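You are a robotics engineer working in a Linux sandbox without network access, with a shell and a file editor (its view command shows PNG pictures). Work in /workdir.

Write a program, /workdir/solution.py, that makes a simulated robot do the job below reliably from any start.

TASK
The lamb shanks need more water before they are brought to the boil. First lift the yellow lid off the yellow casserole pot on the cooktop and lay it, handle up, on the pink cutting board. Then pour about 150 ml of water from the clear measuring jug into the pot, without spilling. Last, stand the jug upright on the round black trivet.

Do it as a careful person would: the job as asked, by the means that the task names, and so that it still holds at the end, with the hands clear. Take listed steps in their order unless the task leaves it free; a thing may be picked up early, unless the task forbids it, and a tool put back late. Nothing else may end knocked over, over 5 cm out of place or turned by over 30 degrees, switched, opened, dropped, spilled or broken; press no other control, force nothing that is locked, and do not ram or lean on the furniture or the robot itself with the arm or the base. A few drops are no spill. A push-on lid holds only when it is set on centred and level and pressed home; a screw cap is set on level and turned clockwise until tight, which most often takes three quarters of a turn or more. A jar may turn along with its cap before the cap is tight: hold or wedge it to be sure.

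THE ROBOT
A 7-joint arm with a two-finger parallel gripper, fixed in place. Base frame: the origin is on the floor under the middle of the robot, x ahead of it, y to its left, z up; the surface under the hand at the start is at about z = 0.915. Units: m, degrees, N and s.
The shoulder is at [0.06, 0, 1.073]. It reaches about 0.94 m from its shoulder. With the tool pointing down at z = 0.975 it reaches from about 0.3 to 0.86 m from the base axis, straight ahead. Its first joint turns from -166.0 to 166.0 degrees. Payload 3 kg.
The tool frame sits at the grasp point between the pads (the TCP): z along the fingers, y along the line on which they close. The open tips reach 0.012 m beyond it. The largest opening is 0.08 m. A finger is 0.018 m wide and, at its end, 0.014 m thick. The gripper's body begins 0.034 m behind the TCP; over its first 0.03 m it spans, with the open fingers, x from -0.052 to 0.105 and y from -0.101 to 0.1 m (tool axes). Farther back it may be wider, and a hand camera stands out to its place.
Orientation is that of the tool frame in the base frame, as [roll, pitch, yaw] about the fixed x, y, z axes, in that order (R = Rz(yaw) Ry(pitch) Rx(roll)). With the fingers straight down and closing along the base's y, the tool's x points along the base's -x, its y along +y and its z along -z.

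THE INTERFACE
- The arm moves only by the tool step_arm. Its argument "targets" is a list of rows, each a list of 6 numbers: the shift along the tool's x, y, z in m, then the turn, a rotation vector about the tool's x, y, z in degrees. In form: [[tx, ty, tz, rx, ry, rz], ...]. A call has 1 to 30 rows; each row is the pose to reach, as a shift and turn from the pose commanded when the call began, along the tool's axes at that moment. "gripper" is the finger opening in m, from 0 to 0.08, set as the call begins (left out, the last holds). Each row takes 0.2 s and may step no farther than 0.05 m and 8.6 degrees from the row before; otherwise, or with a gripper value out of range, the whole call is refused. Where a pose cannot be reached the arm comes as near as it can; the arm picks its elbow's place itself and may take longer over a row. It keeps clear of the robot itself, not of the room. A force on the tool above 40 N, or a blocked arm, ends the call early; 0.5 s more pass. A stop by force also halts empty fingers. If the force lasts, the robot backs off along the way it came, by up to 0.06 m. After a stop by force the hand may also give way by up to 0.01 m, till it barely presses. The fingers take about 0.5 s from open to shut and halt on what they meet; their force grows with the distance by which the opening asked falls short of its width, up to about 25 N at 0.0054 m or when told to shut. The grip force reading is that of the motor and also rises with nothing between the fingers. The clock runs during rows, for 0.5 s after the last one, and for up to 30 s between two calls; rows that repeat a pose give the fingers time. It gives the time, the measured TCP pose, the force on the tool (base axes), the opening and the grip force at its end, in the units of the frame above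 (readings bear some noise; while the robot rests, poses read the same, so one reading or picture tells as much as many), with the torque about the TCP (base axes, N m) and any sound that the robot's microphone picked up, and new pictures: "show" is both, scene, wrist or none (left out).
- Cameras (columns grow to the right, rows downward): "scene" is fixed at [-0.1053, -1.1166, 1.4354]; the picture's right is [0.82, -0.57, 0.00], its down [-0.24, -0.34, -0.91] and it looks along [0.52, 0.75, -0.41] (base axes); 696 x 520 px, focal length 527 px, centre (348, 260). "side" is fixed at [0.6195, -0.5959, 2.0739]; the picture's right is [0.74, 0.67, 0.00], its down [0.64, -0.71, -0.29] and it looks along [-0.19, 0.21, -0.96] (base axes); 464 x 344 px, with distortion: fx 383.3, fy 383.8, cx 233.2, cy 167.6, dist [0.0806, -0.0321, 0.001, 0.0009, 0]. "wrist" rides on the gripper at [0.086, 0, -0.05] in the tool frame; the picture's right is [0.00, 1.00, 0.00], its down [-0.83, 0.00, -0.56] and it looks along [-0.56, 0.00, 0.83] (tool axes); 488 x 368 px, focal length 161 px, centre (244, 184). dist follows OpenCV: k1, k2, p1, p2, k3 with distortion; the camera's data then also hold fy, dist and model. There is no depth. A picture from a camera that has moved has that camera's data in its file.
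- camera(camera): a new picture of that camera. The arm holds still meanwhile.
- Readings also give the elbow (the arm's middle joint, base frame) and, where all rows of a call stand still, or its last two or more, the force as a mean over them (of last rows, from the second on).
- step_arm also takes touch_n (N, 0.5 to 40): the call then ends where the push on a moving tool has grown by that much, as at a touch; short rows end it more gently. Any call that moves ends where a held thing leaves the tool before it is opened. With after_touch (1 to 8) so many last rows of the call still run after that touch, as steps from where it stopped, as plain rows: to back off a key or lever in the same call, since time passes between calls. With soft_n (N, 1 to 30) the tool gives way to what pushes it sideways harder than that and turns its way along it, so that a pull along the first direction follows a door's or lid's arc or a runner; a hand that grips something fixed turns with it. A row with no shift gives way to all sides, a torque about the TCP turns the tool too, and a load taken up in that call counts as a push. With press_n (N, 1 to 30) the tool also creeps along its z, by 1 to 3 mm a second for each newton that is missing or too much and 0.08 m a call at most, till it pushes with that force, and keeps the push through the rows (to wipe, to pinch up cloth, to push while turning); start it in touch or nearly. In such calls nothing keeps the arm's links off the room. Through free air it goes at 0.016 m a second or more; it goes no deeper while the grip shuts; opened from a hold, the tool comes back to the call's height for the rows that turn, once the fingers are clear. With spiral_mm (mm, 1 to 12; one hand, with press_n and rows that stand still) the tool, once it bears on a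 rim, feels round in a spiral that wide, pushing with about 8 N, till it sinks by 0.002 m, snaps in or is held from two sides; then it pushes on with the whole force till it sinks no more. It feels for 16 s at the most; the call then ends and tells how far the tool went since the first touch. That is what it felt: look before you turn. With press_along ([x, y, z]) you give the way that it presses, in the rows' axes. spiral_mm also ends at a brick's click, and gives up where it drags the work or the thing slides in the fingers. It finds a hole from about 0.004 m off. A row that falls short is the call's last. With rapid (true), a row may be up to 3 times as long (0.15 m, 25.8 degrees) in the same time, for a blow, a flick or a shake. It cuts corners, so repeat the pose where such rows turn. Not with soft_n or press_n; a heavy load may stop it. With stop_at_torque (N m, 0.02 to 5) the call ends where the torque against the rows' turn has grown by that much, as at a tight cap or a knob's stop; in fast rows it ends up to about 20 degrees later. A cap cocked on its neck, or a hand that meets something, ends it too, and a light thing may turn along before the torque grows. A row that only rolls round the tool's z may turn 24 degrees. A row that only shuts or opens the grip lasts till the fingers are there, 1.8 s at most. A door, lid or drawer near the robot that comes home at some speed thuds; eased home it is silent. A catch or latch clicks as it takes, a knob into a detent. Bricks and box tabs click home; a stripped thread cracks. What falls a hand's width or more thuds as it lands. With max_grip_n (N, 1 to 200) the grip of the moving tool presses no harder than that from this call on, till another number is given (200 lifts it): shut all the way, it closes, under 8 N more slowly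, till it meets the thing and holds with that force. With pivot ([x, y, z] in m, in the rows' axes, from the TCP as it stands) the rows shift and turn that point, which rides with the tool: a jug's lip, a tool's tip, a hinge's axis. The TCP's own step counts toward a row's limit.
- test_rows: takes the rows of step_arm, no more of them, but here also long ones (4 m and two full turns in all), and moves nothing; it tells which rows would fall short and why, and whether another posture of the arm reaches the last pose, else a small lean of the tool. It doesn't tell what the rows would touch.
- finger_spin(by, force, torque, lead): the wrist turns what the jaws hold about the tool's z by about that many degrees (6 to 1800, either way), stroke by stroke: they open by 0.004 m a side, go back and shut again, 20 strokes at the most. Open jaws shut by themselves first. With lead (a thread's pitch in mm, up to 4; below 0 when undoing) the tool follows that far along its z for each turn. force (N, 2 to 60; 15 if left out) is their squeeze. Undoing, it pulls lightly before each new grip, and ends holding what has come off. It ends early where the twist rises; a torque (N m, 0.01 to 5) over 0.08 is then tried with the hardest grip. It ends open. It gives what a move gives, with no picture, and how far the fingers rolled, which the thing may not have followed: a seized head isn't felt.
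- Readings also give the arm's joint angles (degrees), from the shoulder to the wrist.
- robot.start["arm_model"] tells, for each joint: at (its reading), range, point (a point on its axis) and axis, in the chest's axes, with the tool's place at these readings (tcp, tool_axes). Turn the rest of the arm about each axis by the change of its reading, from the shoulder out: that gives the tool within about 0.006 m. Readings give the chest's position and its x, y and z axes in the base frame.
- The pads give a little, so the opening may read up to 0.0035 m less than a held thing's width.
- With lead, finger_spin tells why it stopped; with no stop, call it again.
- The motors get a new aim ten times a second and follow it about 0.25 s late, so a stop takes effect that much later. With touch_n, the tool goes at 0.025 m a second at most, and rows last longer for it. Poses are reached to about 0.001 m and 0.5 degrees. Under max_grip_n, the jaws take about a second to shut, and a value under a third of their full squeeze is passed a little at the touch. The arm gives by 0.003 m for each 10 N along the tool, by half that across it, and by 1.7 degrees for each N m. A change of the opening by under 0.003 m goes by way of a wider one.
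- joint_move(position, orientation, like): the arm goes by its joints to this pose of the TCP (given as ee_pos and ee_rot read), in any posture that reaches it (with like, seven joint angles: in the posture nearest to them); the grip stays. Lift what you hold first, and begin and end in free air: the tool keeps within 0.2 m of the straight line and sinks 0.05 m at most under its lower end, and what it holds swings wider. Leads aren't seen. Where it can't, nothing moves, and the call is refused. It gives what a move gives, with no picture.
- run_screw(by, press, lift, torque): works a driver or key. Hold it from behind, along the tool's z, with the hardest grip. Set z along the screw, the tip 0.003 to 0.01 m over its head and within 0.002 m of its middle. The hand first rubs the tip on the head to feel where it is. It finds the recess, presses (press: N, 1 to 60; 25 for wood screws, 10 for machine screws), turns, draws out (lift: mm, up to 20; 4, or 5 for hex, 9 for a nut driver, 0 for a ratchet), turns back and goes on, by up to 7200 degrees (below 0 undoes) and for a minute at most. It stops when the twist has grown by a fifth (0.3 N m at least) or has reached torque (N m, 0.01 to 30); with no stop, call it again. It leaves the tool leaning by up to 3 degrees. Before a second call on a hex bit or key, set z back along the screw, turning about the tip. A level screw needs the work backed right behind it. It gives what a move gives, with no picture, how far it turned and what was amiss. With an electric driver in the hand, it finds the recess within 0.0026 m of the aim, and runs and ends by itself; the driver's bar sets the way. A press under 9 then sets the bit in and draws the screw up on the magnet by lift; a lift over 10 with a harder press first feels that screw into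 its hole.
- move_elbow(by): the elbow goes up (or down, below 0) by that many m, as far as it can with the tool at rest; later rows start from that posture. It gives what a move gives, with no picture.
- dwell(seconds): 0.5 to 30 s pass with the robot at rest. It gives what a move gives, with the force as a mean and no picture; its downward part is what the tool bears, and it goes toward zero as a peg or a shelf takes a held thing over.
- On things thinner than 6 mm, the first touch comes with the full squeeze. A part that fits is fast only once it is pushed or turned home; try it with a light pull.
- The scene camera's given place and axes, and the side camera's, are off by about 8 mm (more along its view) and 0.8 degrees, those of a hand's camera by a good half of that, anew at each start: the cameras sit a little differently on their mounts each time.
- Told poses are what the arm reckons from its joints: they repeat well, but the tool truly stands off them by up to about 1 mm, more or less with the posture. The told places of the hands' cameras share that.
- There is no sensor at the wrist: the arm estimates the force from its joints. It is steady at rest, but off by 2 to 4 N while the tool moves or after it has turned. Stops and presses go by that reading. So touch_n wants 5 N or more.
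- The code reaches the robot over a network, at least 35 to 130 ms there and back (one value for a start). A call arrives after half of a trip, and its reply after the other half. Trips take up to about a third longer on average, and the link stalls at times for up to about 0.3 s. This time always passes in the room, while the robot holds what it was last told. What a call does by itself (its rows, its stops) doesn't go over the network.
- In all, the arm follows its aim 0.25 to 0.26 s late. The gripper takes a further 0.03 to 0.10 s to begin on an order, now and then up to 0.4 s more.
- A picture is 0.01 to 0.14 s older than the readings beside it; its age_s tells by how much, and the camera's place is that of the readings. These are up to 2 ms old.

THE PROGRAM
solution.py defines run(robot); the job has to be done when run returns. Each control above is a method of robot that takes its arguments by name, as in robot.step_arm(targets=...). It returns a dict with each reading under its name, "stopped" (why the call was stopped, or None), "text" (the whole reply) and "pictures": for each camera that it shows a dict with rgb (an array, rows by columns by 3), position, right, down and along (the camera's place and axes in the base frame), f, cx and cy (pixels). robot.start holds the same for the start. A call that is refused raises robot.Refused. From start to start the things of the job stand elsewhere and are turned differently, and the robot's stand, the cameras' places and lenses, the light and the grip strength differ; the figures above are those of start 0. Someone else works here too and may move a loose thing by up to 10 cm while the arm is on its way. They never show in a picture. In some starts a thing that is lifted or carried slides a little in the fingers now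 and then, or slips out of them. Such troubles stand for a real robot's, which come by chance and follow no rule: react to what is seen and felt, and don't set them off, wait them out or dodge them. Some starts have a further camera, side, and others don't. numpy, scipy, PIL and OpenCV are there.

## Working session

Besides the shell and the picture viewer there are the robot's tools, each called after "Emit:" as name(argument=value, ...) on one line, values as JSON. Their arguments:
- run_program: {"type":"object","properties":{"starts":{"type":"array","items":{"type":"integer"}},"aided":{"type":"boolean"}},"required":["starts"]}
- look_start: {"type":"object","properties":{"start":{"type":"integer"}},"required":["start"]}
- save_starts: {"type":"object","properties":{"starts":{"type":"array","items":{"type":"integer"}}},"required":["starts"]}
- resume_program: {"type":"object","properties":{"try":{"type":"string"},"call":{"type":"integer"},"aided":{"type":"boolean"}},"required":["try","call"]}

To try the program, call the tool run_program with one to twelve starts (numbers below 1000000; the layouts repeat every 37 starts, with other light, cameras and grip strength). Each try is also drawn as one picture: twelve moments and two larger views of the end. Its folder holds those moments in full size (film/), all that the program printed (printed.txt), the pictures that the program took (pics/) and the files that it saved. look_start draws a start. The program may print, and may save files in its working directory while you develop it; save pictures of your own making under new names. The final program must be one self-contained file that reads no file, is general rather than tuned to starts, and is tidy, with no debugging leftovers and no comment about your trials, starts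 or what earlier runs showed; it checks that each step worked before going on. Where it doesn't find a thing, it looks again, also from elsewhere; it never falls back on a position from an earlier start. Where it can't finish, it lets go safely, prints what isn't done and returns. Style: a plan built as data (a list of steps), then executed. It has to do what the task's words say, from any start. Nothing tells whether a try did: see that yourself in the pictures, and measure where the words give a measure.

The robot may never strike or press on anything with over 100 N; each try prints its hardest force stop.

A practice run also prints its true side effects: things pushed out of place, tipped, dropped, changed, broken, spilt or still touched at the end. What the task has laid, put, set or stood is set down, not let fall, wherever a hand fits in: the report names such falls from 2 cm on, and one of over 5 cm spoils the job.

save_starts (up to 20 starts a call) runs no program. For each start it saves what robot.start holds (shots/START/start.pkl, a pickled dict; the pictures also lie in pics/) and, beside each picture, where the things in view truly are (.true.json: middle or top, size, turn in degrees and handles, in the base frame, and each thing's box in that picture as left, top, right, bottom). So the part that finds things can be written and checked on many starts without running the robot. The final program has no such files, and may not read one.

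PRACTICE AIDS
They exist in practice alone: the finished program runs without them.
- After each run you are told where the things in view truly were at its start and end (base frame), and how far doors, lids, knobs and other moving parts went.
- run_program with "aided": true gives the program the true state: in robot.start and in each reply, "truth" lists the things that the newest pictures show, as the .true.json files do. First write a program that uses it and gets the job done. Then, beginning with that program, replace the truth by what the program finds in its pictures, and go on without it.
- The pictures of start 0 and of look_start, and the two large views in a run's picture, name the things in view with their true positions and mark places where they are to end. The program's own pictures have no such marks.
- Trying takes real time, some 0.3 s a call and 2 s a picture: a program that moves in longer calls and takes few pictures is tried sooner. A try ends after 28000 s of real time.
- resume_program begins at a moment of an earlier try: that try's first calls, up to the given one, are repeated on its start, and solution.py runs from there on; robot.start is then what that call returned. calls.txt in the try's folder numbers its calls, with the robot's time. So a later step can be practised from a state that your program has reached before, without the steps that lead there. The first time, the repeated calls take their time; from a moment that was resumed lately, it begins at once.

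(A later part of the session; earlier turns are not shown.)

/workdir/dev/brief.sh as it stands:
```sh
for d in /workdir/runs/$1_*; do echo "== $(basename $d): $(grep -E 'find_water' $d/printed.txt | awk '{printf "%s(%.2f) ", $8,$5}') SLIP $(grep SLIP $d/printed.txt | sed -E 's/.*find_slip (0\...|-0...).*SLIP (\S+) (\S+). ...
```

```bash
cd /workdir/dev && sh brief.sh 036 | cut -c1-260 | head -150; ls /workdir/runs | tail -12
```

```text
== 036_start5009: 294(0.57) 138(0.36) 138(0.52)  SLIP 0.18:6,-2 0.07:16,12 0.56:-0,-0 0.44:-0,-0 0.44:2,0 0.46:2,0 0.51:-0,0 
Poured about 156 ml.
== 036_start5027: 294(0.59) 141(0.37) 141(0.52)  SLIP 0.45:0,-0 0.41:2,0 0.62:-0,0 0.57:-2,2 0.57:-0,-0 0.59:2,-0 0.63:-0,2 
Poured about 153 ml.
== 036_start5038: 297(0.55) 300(0.55) 141(0.22) 156(0.46)  SLIP 0.45:2,-2 0.40:2,-2 0.41:2,0 0.52:2,2 0.54:2,-0 0.50:-0,-0 0.44:4,2 0.50:2,2 0.57:-0,0 
Poured about 144 ml.
== 036_start5047: 294(0.64) 294(0.64) 135(0.36) 144(0.56)  SLIP 0.22:2,-2 0.21:-0,-4 0.52:0,0 0.40:-4,0 0.40:4,0 0.44:2,0 0.51:-0,-0 
Could not pick up the jug: stopped in row 5: the held thing left the tool; the commanded pose is now the measured one
Poured about 150 ml.
== 036_start5056: 306(0.59) 144(0.40) 144(0.50)  SLIP 0.30:-4,-0 0.38:-2,-0 0.45:0,-0 0.46:-2,-0 0.46:-0,0 0.50:-0,0 0.49:-2,0 
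Poured about 162 ml.
== 036_start5059:  SLIP 
Could not lift the lid off the pot: the lid is not to be seen
Could not lift the lid off the pot: the lid is not to be seen
Could not lift the lid off the pot: the lid is not to be seen
Could not lift the lid off the pot: the lid is not to be seen
Could not lift the lid off the pot: the lid is not to be seen
Could not lift the lid off the pot: the lid is not to be seen
Not done: lift the lid off the pot; lay the lid on the board; make sure of the lid; find the open pot and the trivet; pick up the jug; pour the water into the pot; stand 
032_start60
032_start62
032_start63
032_start64
032_start65
032_start66
036_start5009
036_start5027
036_start5038
036_start5047
036_start5056
036_start5059
```

```bash
cd /workdir/dev && cat p1.py p2.py
```

```text
"""Lay the casserole lid on the board, pour 150 ml into the pot, stand the jug on the trivet."""

from collections import Counter, namedtuple
from itertools import combinations

import cv2
import numpy as np
from scipy import ndimage
from scipy.interpolate import PchipInterpolator
from scipy.optimize import brentq, least_squares, minimize
from scipy.spatial.transform import Rotation

UP = np.array([0.0, 0.0, 1.0])
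COUNTER = 0.915
SHOULDER = np.array([0.06, 0.0, 1.073])
WRIST_BEHIND, WRIST_ASIDE, LEAST_STRETCH, FULL_STRETCH = 0.207, 0.088, 0.26, 0.71
CAMERA_PLACE, CAMERA_SLANT = np.array([0.086, 0.0, -0.05]), 34.0


# ---------------------------------------------------------------- geometry

def turn(vector):
    """Rotation matrix of a rotation vector in degrees."""
    return Rotation.from_rotvec(vector, degrees=True).as_matrix()


def rotvec(matrix):
    return Rotation.from_matrix(matrix).as_rotvec(degrees=True)


def heading(angle):
    angle = np.radians(angle)
    return np.stack([np.cos(angle), np.sin(angle), np.zeros_like(angle)], -1)


def azimuth(vector):
    return np.degrees(np.arctan2(vector[..., 1], vector[..., 0]))


def wrap(angle, low=-180):
    return (angle - low) % 360 + low


def norm(vector):
    return np.linalg.norm(vector, axis=-1)


def unit(vector):
    return vector / np.maximum(norm(vector), 1e-9)[..., None]


def at_height(point, z):
    return np.array([point[0], point[1], z])


def apart(a, b):
    """Distance on the ground plan."""
    return norm((a - b)[..., :2])


def ramp(value, low, high):
    return np.clip((value - low) / (high - low), 0, 1)


def grid(*axes):
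    return np.stack(np.meshgrid(*axes, indexing="ij"), -1).reshape(-1, len(axes)).astype(float)


class Pose:
    """A place p and a rotation R."""

    def __init__(self, p=(0, 0, 0), R=np.eye(3)):
        self.p, self.R = np.array(p, float), R

    def __mul__(self, other):
        return Pose(self(other.p), self.R @ other.R)

    def __call__(self, points):
        return np.asarray(points) @ self.R.T + self.p

    def __add__(self, shift):
        return Pose(self.p + shift, self.R)

    def inverse(self):
        return Pose(-self.p @ self.R, self.R.T)

    @property
    def yaw(self):
        return azimuth(self.R[:, 0])

    @property
    def tilt(self):
        return np.degrees(np.arccos(np.clip(self.R[2, 2], -1, 1)))


def level(point, yaw=0.0, pitch=0.0):
    return Pose(point, turn([0, 0, yaw]) @ turn([0, pitch, 0]))


def downward(point, yaw=0.0, lean=0.0):
    """Tool pose with the fingers down, the camera toward yaw and the hand leaning that way."""
    return level(point, yaw, lean) * Pose(R=np.diag([1.0, -1.0, -1.0]))


def oval(a, b, z, power=2.0, count=48):
    """Points round a level superellipse."""
    way = heading(np.arange(count) * 360 / count)
    radius = (abs(way[:, 0] / a) ** power + abs(way[:, 1] / b) ** power) ** (-1 / power)
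    return way * radius[:, None] + z * UP


# ---------------------------------------------------------------- pictures

def blur(image, sigma):
    return cv2.GaussianBlur(image.astype(np.float32), (0, 0), sigma)


def disc(radius):
    return cv2.getStructuringElement(cv2.MORPH_ELLIPSE, (2 * radius + 1, 2 * radius + 1))


def colour_cast(rgb):
    """The commonest tint of a picture's light, nearly grey parts."""
    pixels = rgb[::4, ::4].reshape(-1, 3) + 1.0
    weight = (pixels.min(1) > 70) & (pixels.max(1) < 245)
    tints, cast = np.log(pixels / pixels[:, 1:2]), np.zeros(3)
    for spread in (0.25, 0.15, 0.1, 0.07, 0.07):
        near = weight * np.exp(-0.5 * (norm(tints - cast) / spread) ** 2)
        cast = near @ tints / (near.sum() + 1)
    return np.exp(cast)


class View:
    """A picture, its camera corrected by the mount's error, and layers made from it."""

    def __init__(self, picture, mount=np.zeros(6), cast=1.0, tool=None, opening=0.0):
        self.picture, self.tool, self.opening = picture, tool, opening
        self.centre = np.array([picture["cx"], picture["cy"]]) - 0.5
        white = 254 / np.max(cast)
        self.rgb = np.minimum(picture["rgb"] / cast, white).astype(np.float32)
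        self.correct(mount)
        red, green, blue = cv2.split(blur(self.rgb, 0.7) + 5)
        r, b, headroom = np.log(np.float32([red / green, blue / green, (white + 9) / green]))
        pinkness = (r + b) / (np.minimum(headroom, 0.4) + np.minimum(headroom, 0.2))
        self.layers = {
            "grey": self.rgb.mean(2),
            "yellow": ramp(-b - 1.3 * r, 0.06, 0.2) * ramp(-b, 0.04, 0.14) * ramp(green, 45, 100),
            "pink": ramp(pinkness, 0.43, 0.73) * ramp(b, -0.02, 0.06) * ramp(red, 70, 130),
            "enamel": self.rgb @ np.float32([-0.5, 1.5, -1.0]),
            "veil": self.rgb @ np.float32([-0.79, 0.85, 0.15]),
            "aqua": self.rgb @ np.float32([-1.0, 0.85, 0.15]),
            "clear": self.clear_of_hand(),
        }

    def correct(self, mount):
        axes = np.column_stack([self.picture[key] for key in ("right", "down", "along")])
        self.pose = Pose(self.picture["position"], axes) * Pose(mount[:3], turn(mount[3:]))

    def clear_of_hand(self):
        mask = np.ones(self.rgb.shape[:2], np.float32)
        if self.tool is not None:
            finger = np.r_[grid((-0.014, 0.014), (-0.004, 0.019), (0.016,)),
                           grid((-0.016, 0.016), (0.0, 0.05), (-0.04,))] + [0, self.opening / 2, 0]
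            body = grid((0.03,), (-0.5, 0.5), (-0.036, -0.06))
            for part in (finger, finger * [1, -1, 1], body):
                corners = self.project(self.tool(part)).astype(np.int32)
                cv2.fillConvexPoly(mask, cv2.convexHull(corners), 0)
        return mask

    def project(self, points):
        local = (points - self.pose.p) @ self.pose.R
        return local[..., :2] / np.maximum(local[..., 2:], 1e-3) * self.picture["f"] + self.centre

    def onto(self, pixels, z):
        """Where the pixels' rays meet the level plane at z."""
        rays = np.c_[(pixels - self.centre) / self.picture["f"], np.ones(len(pixels))] @ self.pose.R.T
        return self.pose.p + rays * (z - self.pose.p[2]) / np.minimum(rays[:, 2:], -1e-3)

    def smooth(self, layer, sigma):
        if (layer, sigma) not in self.layers:
            self.layers[layer, sigma] = blur(self.layers[layer], sigma)
        return self.layers[layer, sigma]

    def read(self, layer, points):
        return sample(self.layers[layer], self.project(points))


def sample(image, pixels):
    """Values of an image at any array of pixels; zero outside it."""
    flat = pixels.reshape(-1, 2).astype(np.float32)
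    table = np.pad(flat, ((0, 1024 - len(flat) % 1024), (0, 0))).reshape(-1, 1024, 2)
    values = cv2.remap(image, table, None, cv2.INTER_LINEAR).reshape(-1, *image.shape[2:])
    return values[:len(flat)].reshape(pixels.shape[:-1] + image.shape[2:])


def ground(centre, half, step, z=COUNTER):
    """A square map of points on a level plane."""
    line = np.arange(-half, half + step / 2, step)
    return (grid(line, line, [0]) + at_height(centre, z)).reshape(len(line), len(line), 3)


def landmarks(view, centre):
    """Points of the counter's grain round a centre, and how each of them looks."""
    plane = ground(centre, 0.5, 0.002)
    grey = view.read("grey", plane).clip(0, 255).astype(np.uint8)
    usable = cv2.erode(np.uint8((view.read("clear", plane) > 0.9) & (grey < 150)), disc(5))
    keys, looks = cv2.SIFT_create(2000, contrastThreshold=0.01).detectAndCompute(grey, usable)
    return np.array([plane[0, 0] + 0.002 * np.array([k.pt[1] - 0.25, k.pt[0] - 0.25, 0]) for k in keys]), looks


def calibrate(views, centre, settled=()):
    """Corrects one camera's views so that they agree on the counter's grain. Gives its mount's error."""
    marks, pairs = [(view, *landmarks(view, centre)) for view in (*views, *settled)], []
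    for (one, here, looks), (other, there, other_looks) in combinations(marks, 2):
        if one in views and min(len(here), len(there)) > 10:
            matches = cv2.BFMatcher(cv2.NORM_L2, True).match(looks, other_looks)
            a, b, unlike = np.array([(m.queryIdx, m.trainIdx, m.distance) for m in matches], int).T
            good = (unlike < 200) & (apart(here[a], there[b]) < (0.03 if other in views else 0.08))
            if good.sum() > 8:
                pairs.append((one, one.project(here[a[good]]), other, other.project(there[b[good]])))

    def misfit(mount):
        for view in views:
            view.correct(mount)
        gaps = [(one.project(other.onto(b, COUNTER)) - a).ravel() for one, a, other, b in pairs]
        return np.concatenate(gaps + [mount / spread])

    spread = np.array([0.005] * 3 + [0.5] * 3)
    mount = least_squares(misfit, np.zeros(6), loss="soft_l1", f_scale=0.5, x_scale=spread).x
    for view in views:
        view.correct(mount)
        view.layers["clear"] = view.clear_of_hand()
    return mount


# ---------------------------------------------------------------- fitting shapes to pictures

def mosaic(views, plane, feature):
    """The views' mean of a feature over a plane; zero where none of them sees it."""
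    seen = [view.read("clear", plane) for view in views]
    return sum(feature(view, plane) * part for view, part in zip(views, seen)) / np.maximum(sum(seen), 1)


def match(image, plane, pattern, size, angles):
    """Score and pose of the best place for pattern(x, y) in a map. A perfect match scores 1."""
    step = plane[1, 0, 0] - plane[0, 0, 0]
    patch, best = ground((0, 0), step * np.ceil(size / step), step), (-1, None)
    for angle in angles:
        x, y, _ = np.moveaxis(patch @ turn(angle * UP), -1, 0)
        kernel = pattern(x, y)
        scores = cv2.filter2D(image, -1, kernel / abs(kernel).sum(), borderType=cv2.BORDER_CONSTANT)
        if scores.max() > best[0]:
            best = scores.max(), level(plane.reshape(-1, 3)[scores.argmax()], angle)
    return best


def evenly(path, eye, count):
    """Points along a path that look evenly spaced from the eye."""
    length = np.r_[0, np.cumsum(norm(np.diff(unit(path - eye), axis=0)))]
    marks = (np.arange(count) + 0.5) / count * length[-1]
    return np.column_stack([np.interp(marks, length, column) for column in path.T])


def outline(cloud, view, pose):
    """Points and outward normals along the silhouette of a convex cloud, in its own frame."""
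    eye = pose.inverse()(view.pose.p)
    axis = unit(unit(cloud - eye).mean(0))
    flat = (cloud - eye) @ np.linalg.svd(axis[None])[2][1:].T / ((cloud - eye) @ axis)[:, None]
    hull = cv2.convexHull(flat.astype(np.float32), returnPoints=False).ravel()
    points = evenly(cloud[np.r_[hull, hull[0]]], eye, 120)
    normals = unit(np.cross(np.roll(points, 1, 0) - np.roll(points, -1, 0), points - eye))
    return points, normals * -np.sign(normals @ axis)[:, None]


def flanks(path, view, pose, width=0.023, thickness=0.0125):
    """The same for a handle: a strap along a path in the x-z plane."""
    eye = pose.inverse()(view.pose.p)
    path = evenly(path, eye, 40)
    side = unit(np.cross(np.gradient(path, axis=0), path - eye))
    half = np.hypot(width * side[:, 1], thickness * norm(side[:, ::2]))[:, None] / 2
    return np.r_[path + half * side, path - half * side], np.r_[side, -side]


class Edge:
    """A contour of a thing across which a layer of a view falls by about the given contrast."""

    def __init__(self, view, pose, contour, layer, contrast):
        points, normals = contour
        seen = view.read("clear", pose(points)) > 0.9
        self.view, self.layer, self.contrast, self.points = view, layer, contrast, points[seen]
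        self.across = unit(view.project(pose(points + 1e-4 * normals)) - view.project(pose(points)))[seen]

    def support(self, places, turns, width):
        pixels = self.view.project(self.points @ np.swapaxes(turns, -1, -2) + places[..., None, :])
        image = self.view.smooth(self.layer, 0.7 * width)
        fall = sample(image, pixels - width * self.across) - sample(image, pixels + width * self.across)
        return fall / self.contrast / (1 + abs(fall / self.contrast))


def support(edges, places, turns, width=1.5):
    """How well the pictures bear the edges out, from -1 to 1, for one pose or many."""
    each = np.concatenate([edge.support(places, turns, width) for edge in edges], -1)
    return each.sum(-1) / (each.shape[-1] + 20)


def refine(edges_of, pose, freedoms, widths=(4, 2.5, 1.5)):
    """Score and pose of the nearest best fit. A freedom is a small shift and turn, in base axes."""
    probes = 0.5 * np.r_[np.zeros((1, 6)), freedoms, -freedoms]

    def loss(x):
        changes = x @ freedoms + probes
        scores = -100 * support(edges, pose.p + changes[:, :3], turn(changes[:, 3:]) @ pose.R, width)
        return scores[0], np.subtract(*scores[1:].reshape(2, -1))

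    for width in widths:
        edges = edges_of(pose)
        change = minimize(loss, np.zeros(len(freedoms)), jac=True, method="L-BFGS-B",
                          bounds=[(-12, 12)] * len(freedoms), options={"maxfun": 30, "maxls": 6}).x @ freedoms
        pose = Pose(pose.p + change[:3], turn(change[3:]) @ pose.R)
    return support(edges_of(pose), pose.p, pose.R), pose


FREE = np.diag([0.001] * 3 + [0.6] * 3)
UPRIGHT = FREE[[0, 1, 2, 5]]


# ---------------------------------------------------------------- the things

def strap(corners):
    """A smooth path in the x-z plane through (x, z) corners."""
    corners = np.array([(x, 0, z) for x, z in corners])
    length = np.r_[0, np.cumsum(norm(np.diff(corners, axis=0)))]
    return PchipInterpolator(length, corners)(np.linspace(0, length[-1], 80))


# The lid's frame sits in the middle of its handle, x along the bar.
LID_HEIGHT = 0.068
LID_RIM = oval(0.139, 0.102, -LID_HEIGHT, 3.2)
LID_BODY = np.r_[LID_RIM, LID_RIM + 0.024 * UP, LID_RIM * [0.6, 0.6, 0.5]]
LID_HANDLE = strap([(-0.072, -0.017), (-0.06, -0.0055), (-0.04, -0.002), (0, 0),
                    (0.04, -0.002), (0.06, -0.0055), (0.072, -0.017)])

# The jug's frame sits in the middle of its foot, x toward the spout.
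JUG_HEIGHT, JUG_FOOT, JUG_FLARE, JUG_WALL = 0.145, 0.05, 0.069, 0.003
JUG_BORE, JUG_FLOOR, JUG_SPOUT = 0.052, 0.0099, 0.061
JUG_LIP = np.array([0.071, 0.0, JUG_HEIGHT])
JUG_BODY = np.r_[oval(JUG_FOOT, JUG_FOOT, 0), oval(0.06, 0.06, JUG_HEIGHT),
                 oval(0.012, 0.012, 0) + JUG_LIP - [0.012, 0, 0]]
JUG_HANDLE = strap([(-0.062, 0.133), (-0.078, 0.1317), (-0.09, 0.125), (-0.0944, 0.111),
                    (-0.0946, 0.08), (-0.0933, 0.034)])

BOARD_HALF, BOARD_TOP = np.array([0.125, 0.085]), COUNTER + 0.014
TRIVET_RADIUS, TRIVET_PITCH, TRIVET_TOP = 0.09, 0.0205, COUNTER + 0.018
POT_HEIGHT = 0.11
POT_BODY = np.r_[oval(0.142, 0.104, POT_HEIGHT, 3), oval(0.119, 0.086, 0.008, 3)]
POT_MOUTH = oval(0.13, 0.094, POT_HEIGHT, 3, 96)


def balanced(plus, minus):
    return plus / plus.sum() - minus / minus.sum()


def detail(image, size, contrast):
    """From -1 where a map is darker than its surroundings to 1 where it is lighter."""
    return np.tanh((blur(image, 0.8) - blur(image, size)) / contrast)


def find_patch(view, layer, z):
    """Roughly where the largest patch of a colour within reach lies, or None."""
    plane = ground(SHOULDER, 1.1, 0.005, z)
    patch = (view.read(layer, plane) * view.read("clear", plane) > 0.6) & (apart(plane, SHOULDER) < 1.1)
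    labels, _ = ndimage.label(cv2.morphologyEx(patch.astype(np.uint8), cv2.MORPH_OPEN, disc(2)))
    sizes = np.bincount(labels.ravel(), minlength=2)[1:]
    return plane[labels == sizes.argmax() + 1].mean(0) if sizes.max() > 500 else None


def find_board(views, near, half):
    """Pink speaks for the board and bare counter against it; what covers it says nothing."""
    def feature(view, plane):
        pink = view.read("pink", plane)
        lid = cv2.morphologyEx(view.read("yellow", plane), cv2.MORPH_CLOSE, disc(12))
        return pink - (1 - pink) * (1 - lid) * ramp(view.read("grey", plane), 110, 80)

    def pattern(x, y):
        return 1.0 * ((abs(x) < BOARD_HALF[0]) & (abs(y) < BOARD_HALF[1]))

    plane = ground(near, half, 0.003, BOARD_TOP)
    return match(mosaic(views, plane, feature), plane, pattern, 0.16, np.arange(1, 180, 3))


def find_trivet(views, near, half):
    def pattern(x, y):
        radius = np.hypot(x, y)
        slats = np.cos(2 * np.pi * y / TRIVET_PITCH) * (radius < 0.08)
        return slats + (abs(radius - 0.083) < 0.003) - 0.7 * (abs(radius - 0.075) < 0.004)

    plane = ground(near, half, 0.0025, TRIVET_TOP)
    stripes = mosaic(views, plane, lambda view, points: detail(view.read("grey", points), 4, 3))
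    return match(stripes, plane, pattern, 0.09, np.arange(0, 180, 4))


def find_pot(views, near, half):
    """Tries the pot's outline at many places and turns, then fits the best of them."""
    def edges(pot):
        return ([Edge(view, pot, outline(POT_BODY, view, pot), "enamel", 20) for view in views]
                + [Edge(view, pot, (POT_MOUTH, unit(POT_MOUTH * [1, 1, 0])), "grey", -40) for view in views])

    def best_place(pot):
        scores = support(edges(pot), places, pot.R, 4)
        return scores.max(), Pose(places[scores.argmax()], pot.R)

    places = ground(near, half, 0.008).reshape(-1, 3)
    _, pose = best_of(best_place(level(at_height(near, COUNTER), yaw)) for yaw in range(0, 180, 10))
    return refine(edges, pose, FREE[[0, 1, 5]])


def lid_edges(views, lid):
    return ([Edge(view, lid, flanks(LID_HANDLE, view, lid), "grey", -60) for view in views]
            + [Edge(view, lid, outline(LID_BODY, view, lid), "enamel", 20) for view in views])


def fit_lid(views, pose, widths=(4, 2.5, 1.5)):
    return refine(lambda lid: lid_edges(views, lid), pose, FREE, widths)


def find_lid(views, near, half):
    """Looks at several heights for a dark bar on yellow, then fits the whole lid."""
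    def feature(view, plane):
        dark = (1 - view.read("yellow", plane)) * ramp(view.read("grey", plane), 170, 120)
        return view.read("yellow", plane) - dark

    def pattern(x, y):
        return balanced((abs(x) < 0.1) & (abs(y) < 0.035) & ((abs(x) > 0.08) | (abs(y) > 0.016)),
                        (abs(x) < 0.06) & (abs(y) < 0.009))

    planes = [ground(near, half, 0.004, z) for z in COUNTER + np.arange(0.065, 0.2, 0.012)]
    guesses = [match(mosaic(views, plane, feature), plane, pattern, 0.11, np.arange(0, 180, 6))
               for plane in planes]
    return best_of(fit_lid(views, pose, (8, 5, 3, 1.5)) for _, pose in sorted(guesses, key=score_of)[-3:])


def score_of(finding):
    return finding[0]


def best_of(findings):
    return max(findings, key=score_of)


def body_edges(views, jug):
    return [Edge(view, jug, outline(JUG_BODY, view, jug), "veil", 2) for view in views]


def jug_edges(views, jug):
    return body_edges(views, jug) + [Edge(view, jug, flanks(JUG_HANDLE, view, jug), "veil", 2) for view in views]


def water_edges(views, jug, millilitres):
    """The far half of the water line, which stays level if the jug leans a little."""
    height = JUG_FLOOR + millilitres / (1e6 * np.pi * JUG_BORE ** 2)
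    radius, edges = JUG_FOOT - JUG_WALL + JUG_FLARE * height, []
    for view in views:
        way = heading(azimuth(jug.inverse()(view.pose.p)) + np.linspace(100, 260, 60))
        line = radius * way + np.outer(height - radius * way @ jug.R[2] / jug.R[2, 2], UP)
        edges.append(Edge(view, jug, (line, way), "aqua", 3))
    return edges


def find_water(views, jug):
    """Score and millilitres of the water in the jug."""
    return best_of((support(water_edges(views, jug, amount), jug.p, jug.R), amount) for amount in range(0, 800, 3))


def fit_jug(views, pose, freedoms=FREE[:2], widths=(4, 2.5, 1.5)):
    return refine(lambda jug: jug_edges(views, jug), pose, freedoms, widths)


def glassy(view, plane):
    """Glass lays a bluish veil over the dark, reddish counter."""
    veil, grey = blur(view.read("veil", plane), 1), blur(view.read("grey", plane), 1)
    return ramp(veil / (grey + 10), 0.12, 0.23) * ramp(grey, 35, 55) * ramp(grey, 170, 130)


def find_jug(views, near, half):
    """Fits the body to each round glassy patch within reach, then turns the best to fit the handle."""
    def pattern(x, y):
        return balanced(np.hypot(x, y) < 0.046, abs(np.hypot(x, y) - 0.075) < 0.012)

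    plane, bodies = ground(near, half, 0.003, near[2] + 0.02), []
    bluish = mosaic(views, plane, glassy) * (apart(plane, SHOULDER) > 0.2) * (apart(plane, SHOULDER) < 0.95)
    for _ in range(6):
        _, patch = match(bluish, plane, pattern, 0.09, [0])
        bluish[apart(plane, patch.p) < 0.05] *= 0.3
        bodies.append(refine(lambda jug: body_edges(views, jug), level(at_height(patch.p, near[2])),
                             FREE[:2], (6, 4, 2.5, 1.5)))
    turned = (level(best_of(bodies)[1].p, yaw) for yaw in range(0, 360, 4))
    _, pose = best_of((support(jug_edges(views, jug), jug.p, jug.R, 2.5), jug) for jug in turned)
    return fit_jug(views, pose, UPRIGHT, (2.5, 1.5))


def find_slip(view, grip, edges_of):
    """Score and pose of a held thing, which can slide down between the pads and swing about them."""
    across = view.tool.R[:, 1]
    downhill = unit(across * across[2] - UP)
    poses = (view.tool * level((0, 0, 0), 0, angle) * grip.inverse() + slide * downhill
             for slide, angle in grid(np.arange(-0.006, 0.041, 0.002), range(-12, 13, 2)))
    return best_of((support(edges_of([view], pose), pose.p, pose.R, 2.5), pose) for pose in poses)


class Room:
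    """How far each spot round the board lies from anything that stands on the counter.

    Bare counter is where the views show the same grain on the counter's plane.
    """

    STEP, GLARE_AREA = 0.004, 0.005

    def __init__(self, views, board):
        plane = ground(board.p, 0.36, self.STEP)
        greys = [view.read("grey", plane) for view in views]
        grains = [detail(grey, 3, 6) for grey in greys]
        shown = [ramp(blur(view.read("clear", plane) * (grey < 150), 3), 0.5, 1)
                 for view, grey in zip(views, greys)]
        agreed, compared = 0, 0.002
        for i, j in combinations(range(len(views)), 2):
            a, b = grains[i], grains[j]
            weight = shown[i] * shown[j] * apart(views[i].pose.p, views[j].pose.p)
            agreed += weight * blur(a * b, 3) / np.sqrt(blur(a * a, 3) * blur(b * b, 3) + 0.002)
            compared += weight
        warm = mosaic(views, plane, lambda view, points: np.float32(view.read("enamel", points) > 8))
        bare = np.uint8((agreed > 0.65 * compared) & (warm < 0.8) & (mosaic(views, plane, glassy) < 0.4))
        self.corner = plane[0, 0]
        bare[(abs(board.inverse()(plane)[..., :2]) < BOARD_HALF + self.STEP).all(-1)] = 1
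        bare = cv2.morphologyEx(bare, cv2.MORPH_OPEN, disc(2))
        blots, _ = ndimage.label(1 - cv2.morphologyEx(bare, cv2.MORPH_CLOSE, disc(6)))
        bare = (blots == 0) | (np.bincount(blots.ravel())[blots] * self.STEP ** 2 < self.GLARE_AREA)
        self.gaps = np.float32(ndimage.distance_transform_edt(bare, self.STEP)
                               - ndimage.distance_transform_edt(~bare, self.STEP))

    def cells(self, points):
        return (points - self.corner)[..., 1::-1] / self.STEP

    def gap(self, points):
        return sample(self.gaps, self.cells(points))
```

```bash
cd /workdir/dev && cat p3.py
```

```text
# ---------------------------------------------------------------- the arm

class Trouble(Exception):
    """A step did not work out."""


def posture(tool):
    """The wrist's distance from the shoulder, and the last joint's twist from mid range."""
    shoulder = tool.inverse()(SHOULDER) + [0, 0, WRIST_BEHIND]
    return np.hypot(norm(shoulder[:2]) - WRIST_ASIDE, shoulder[2]), wrap(azimuth(shoulder) - 45)


def strain(tool):
    """A cost that grows toward the limits of reach and twist, and steeply beyond them."""
    stretch, twist = posture(tool)
    return (30 * max(0, stretch - FULL_STRETCH + 0.03) + 2000 * max(0, stretch - FULL_STRETCH)
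            + 100 * max(0, LEAST_STRETCH - stretch) + 0.03 * max(0, abs(twist) - 125) + max(0, abs(twist) - 152))


def bearing(point):
    return azimuth(point - SHOULDER)


def around(distance, angle, z):
    """The point at that distance and bearing from the shoulder."""
    return at_height(SHOULDER + distance * heading(angle), z)


def within_reach(tool):
    """The pose, drawn toward the shoulder as far as need be."""
    inward = -0.002 * heading(bearing(tool.p))
    for _ in range(200):
        if posture(tool)[0] <= FULL_STRETCH:
            break
        tool = tool + inward
    return tool


def divide(curve, step, step_degrees):
    """Poses along curve(t), for t up to 1, that lie no farther apart than the steps."""
    times = np.linspace(0, 1, 21)
    poses = [curve(t) for t in times]
    rows = np.cumsum([0] + [max(norm(b.p - a.p) / step, norm(rotvec(a.R.T @ b.R)) / step_degrees, 1e-6)
                            for a, b in zip(poses, poses[1:])])
    return [curve(t) for t in np.interp(np.linspace(0, rows[-1], int(rows[-1]) + 2), rows, times)[1:]]


def straight(start, goal):
    spin = rotvec(start.R.T @ goal.R)
    return lambda t: Pose(start.p + t * (goal.p - start.p), start.R @ turn(t * spin))


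def swing(start, goal, grip, tuck=0.0):
    """A curve round the shoulder, drawn in midway by tuck, that keeps the last joint in range."""
    def polar(tool):
        thing = tool * grip.inverse()
        side, tilt = bearing(thing.p), unit(np.cross(thing.R[2], UP)) * thing.tilt
        return np.r_[apart(thing.p, SHOULDER), side, thing.p[2], tilt, azimuth(thing.R @ turn(tilt)[0]) - side]

    def curve(t):
        x = first + t * (last - first)
        place = around(x[0] - 4 * tuck * t * (1 - t), x[1], x[2])
        return within_reach(level(place, x[1] + x[6]) * Pose(R=turn(x[3:6])) * grip)

    first, last = polar(start), polar(goal)
    twist = posture(goal)[1] - posture(start)[1]
    last[6] = first[6] + twist + wrap(last[6] - first[6] - twist)
    return curve


def viewpoint(eye, twist, gaze):
    """Tool pose with the hand camera at eye, looking gaze degrees from straight down.

    With no twist it looks away from the robot.
    """
    tool = downward(eye, bearing(eye) + 180 + twist, gaze - CAMERA_SLANT)
    return within_reach(tool * Pose(-CAMERA_PLACE))


class Arm:
    """The robot's controls, in terms of poses in the base frame."""

    def __init__(self, robot):
        self.robot, self.mounts = robot, {"wrist": np.zeros(6), "scene": np.zeros(6)}
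        self.casts = {name: colour_cast(robot.camera(camera=name)["pictures"][name]["rgb"]) for name in self.mounts}
        self.note(robot.start)

    def note(self, reply):
        self.reply, self.opening = reply, reply["width"]
        self.tool = Pose(reply["ee_pos"], Rotation.from_euler("xyz", reply["ee_rot"], degrees=True).as_matrix())
        self.load = -reply.get("mean force", reply["wrist_force"])[2]

    def call(self, control, **arguments):
        try:
            self.note(getattr(self.robot, control)(**arguments))
        except self.robot.Refused as refusal:
            raise Trouble(str(refusal)) from refusal

    def follow(self, poses, **options):
        """Goes through the poses. Tells whether a touch that was asked for ended the way."""
        for first in range(0, len(poses), 30):
            shifts = [self.tool.inverse() * pose for pose in poses[first:first + 30]]
            rows = [np.r_[shift.p, rotvec(shift.R)].tolist() for shift in shifts]
            self.call("step_arm", targets=rows, **options)
            stop = self.reply["stopped"]
            if stop and "touch_n" in options and "force" in stop:
                return True
            if stop or any(key.startswith("out of reach") for key in self.reply):
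                raise Trouble(stop or "a pose is out of reach")
        return False

    def move(self, goal, step=0.02, step_degrees=4, rest=0, **options):
        poses = divide(straight(self.tool, goal), step, step_degrees)
        return self.follow(poses + poses[-1:] * rest, **options)

    def swing(self, goal, grip=downward((0, 0, 0)), tuck=0.0, speed=1.0, **options):
        poses = divide(swing(self.tool, goal, grip, tuck), 0.04 * speed, 7.5 * speed)
        self.follow(poses + poses[-1:] * 2, **options)

    def unwind(self, limit):
        """Undoes, high above the counter, a twist of the first and third joints against each other."""
        joints, side = self.reply["joint angles"], bearing(self.tool.p)
        if abs(joints[2]) > limit:
            twist = np.clip(posture(self.tool)[1], -90, 90)
            self.swing(downward(around(0.47, side, COUNTER + 0.34), side + 225 + twist))
            like = [float(side), 0, 0, *self.reply["joint angles"][3:]]
            self.call("joint_move", position=self.reply["ee_pos"], orientation=self.reply["ee_rot"], like=like)

    def fingers(self, opening):
        self.follow([self.tool] * 3, gripper=opening)

    def withdraw(self):
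        """Draws the fingers back, leaning toward the shoulder if reach is short."""
        goal = self.tool * Pose(-0.055 * UP)
        for _ in range(15):
            if posture(goal)[0] > FULL_STRETCH:
                goal = Pose(goal.p, turn(heading(bearing(goal.p) - 90)) @ goal.R)
        self.move(goal, 0.01)

    def look(self, camera="wrist"):
        picture = self.robot.camera(camera=camera)["pictures"][camera]
        tool = self.tool if camera == "wrist" else None
        return View(picture, self.mounts[camera], self.casts[camera], tool, self.opening)

    def look_from(self, eye, twist, gaze):
        self.unwind(110)
        self.swing(viewpoint(eye, twist, gaze), gripper=0.08)
        return self.look()

    def look_at(self, point, height, twist, gaze):
        back = height * np.tan(np.radians(gaze)) * heading(bearing(point) + 180 + twist)
        return self.look_from(point + back + height * UP, twist, gaze)
```

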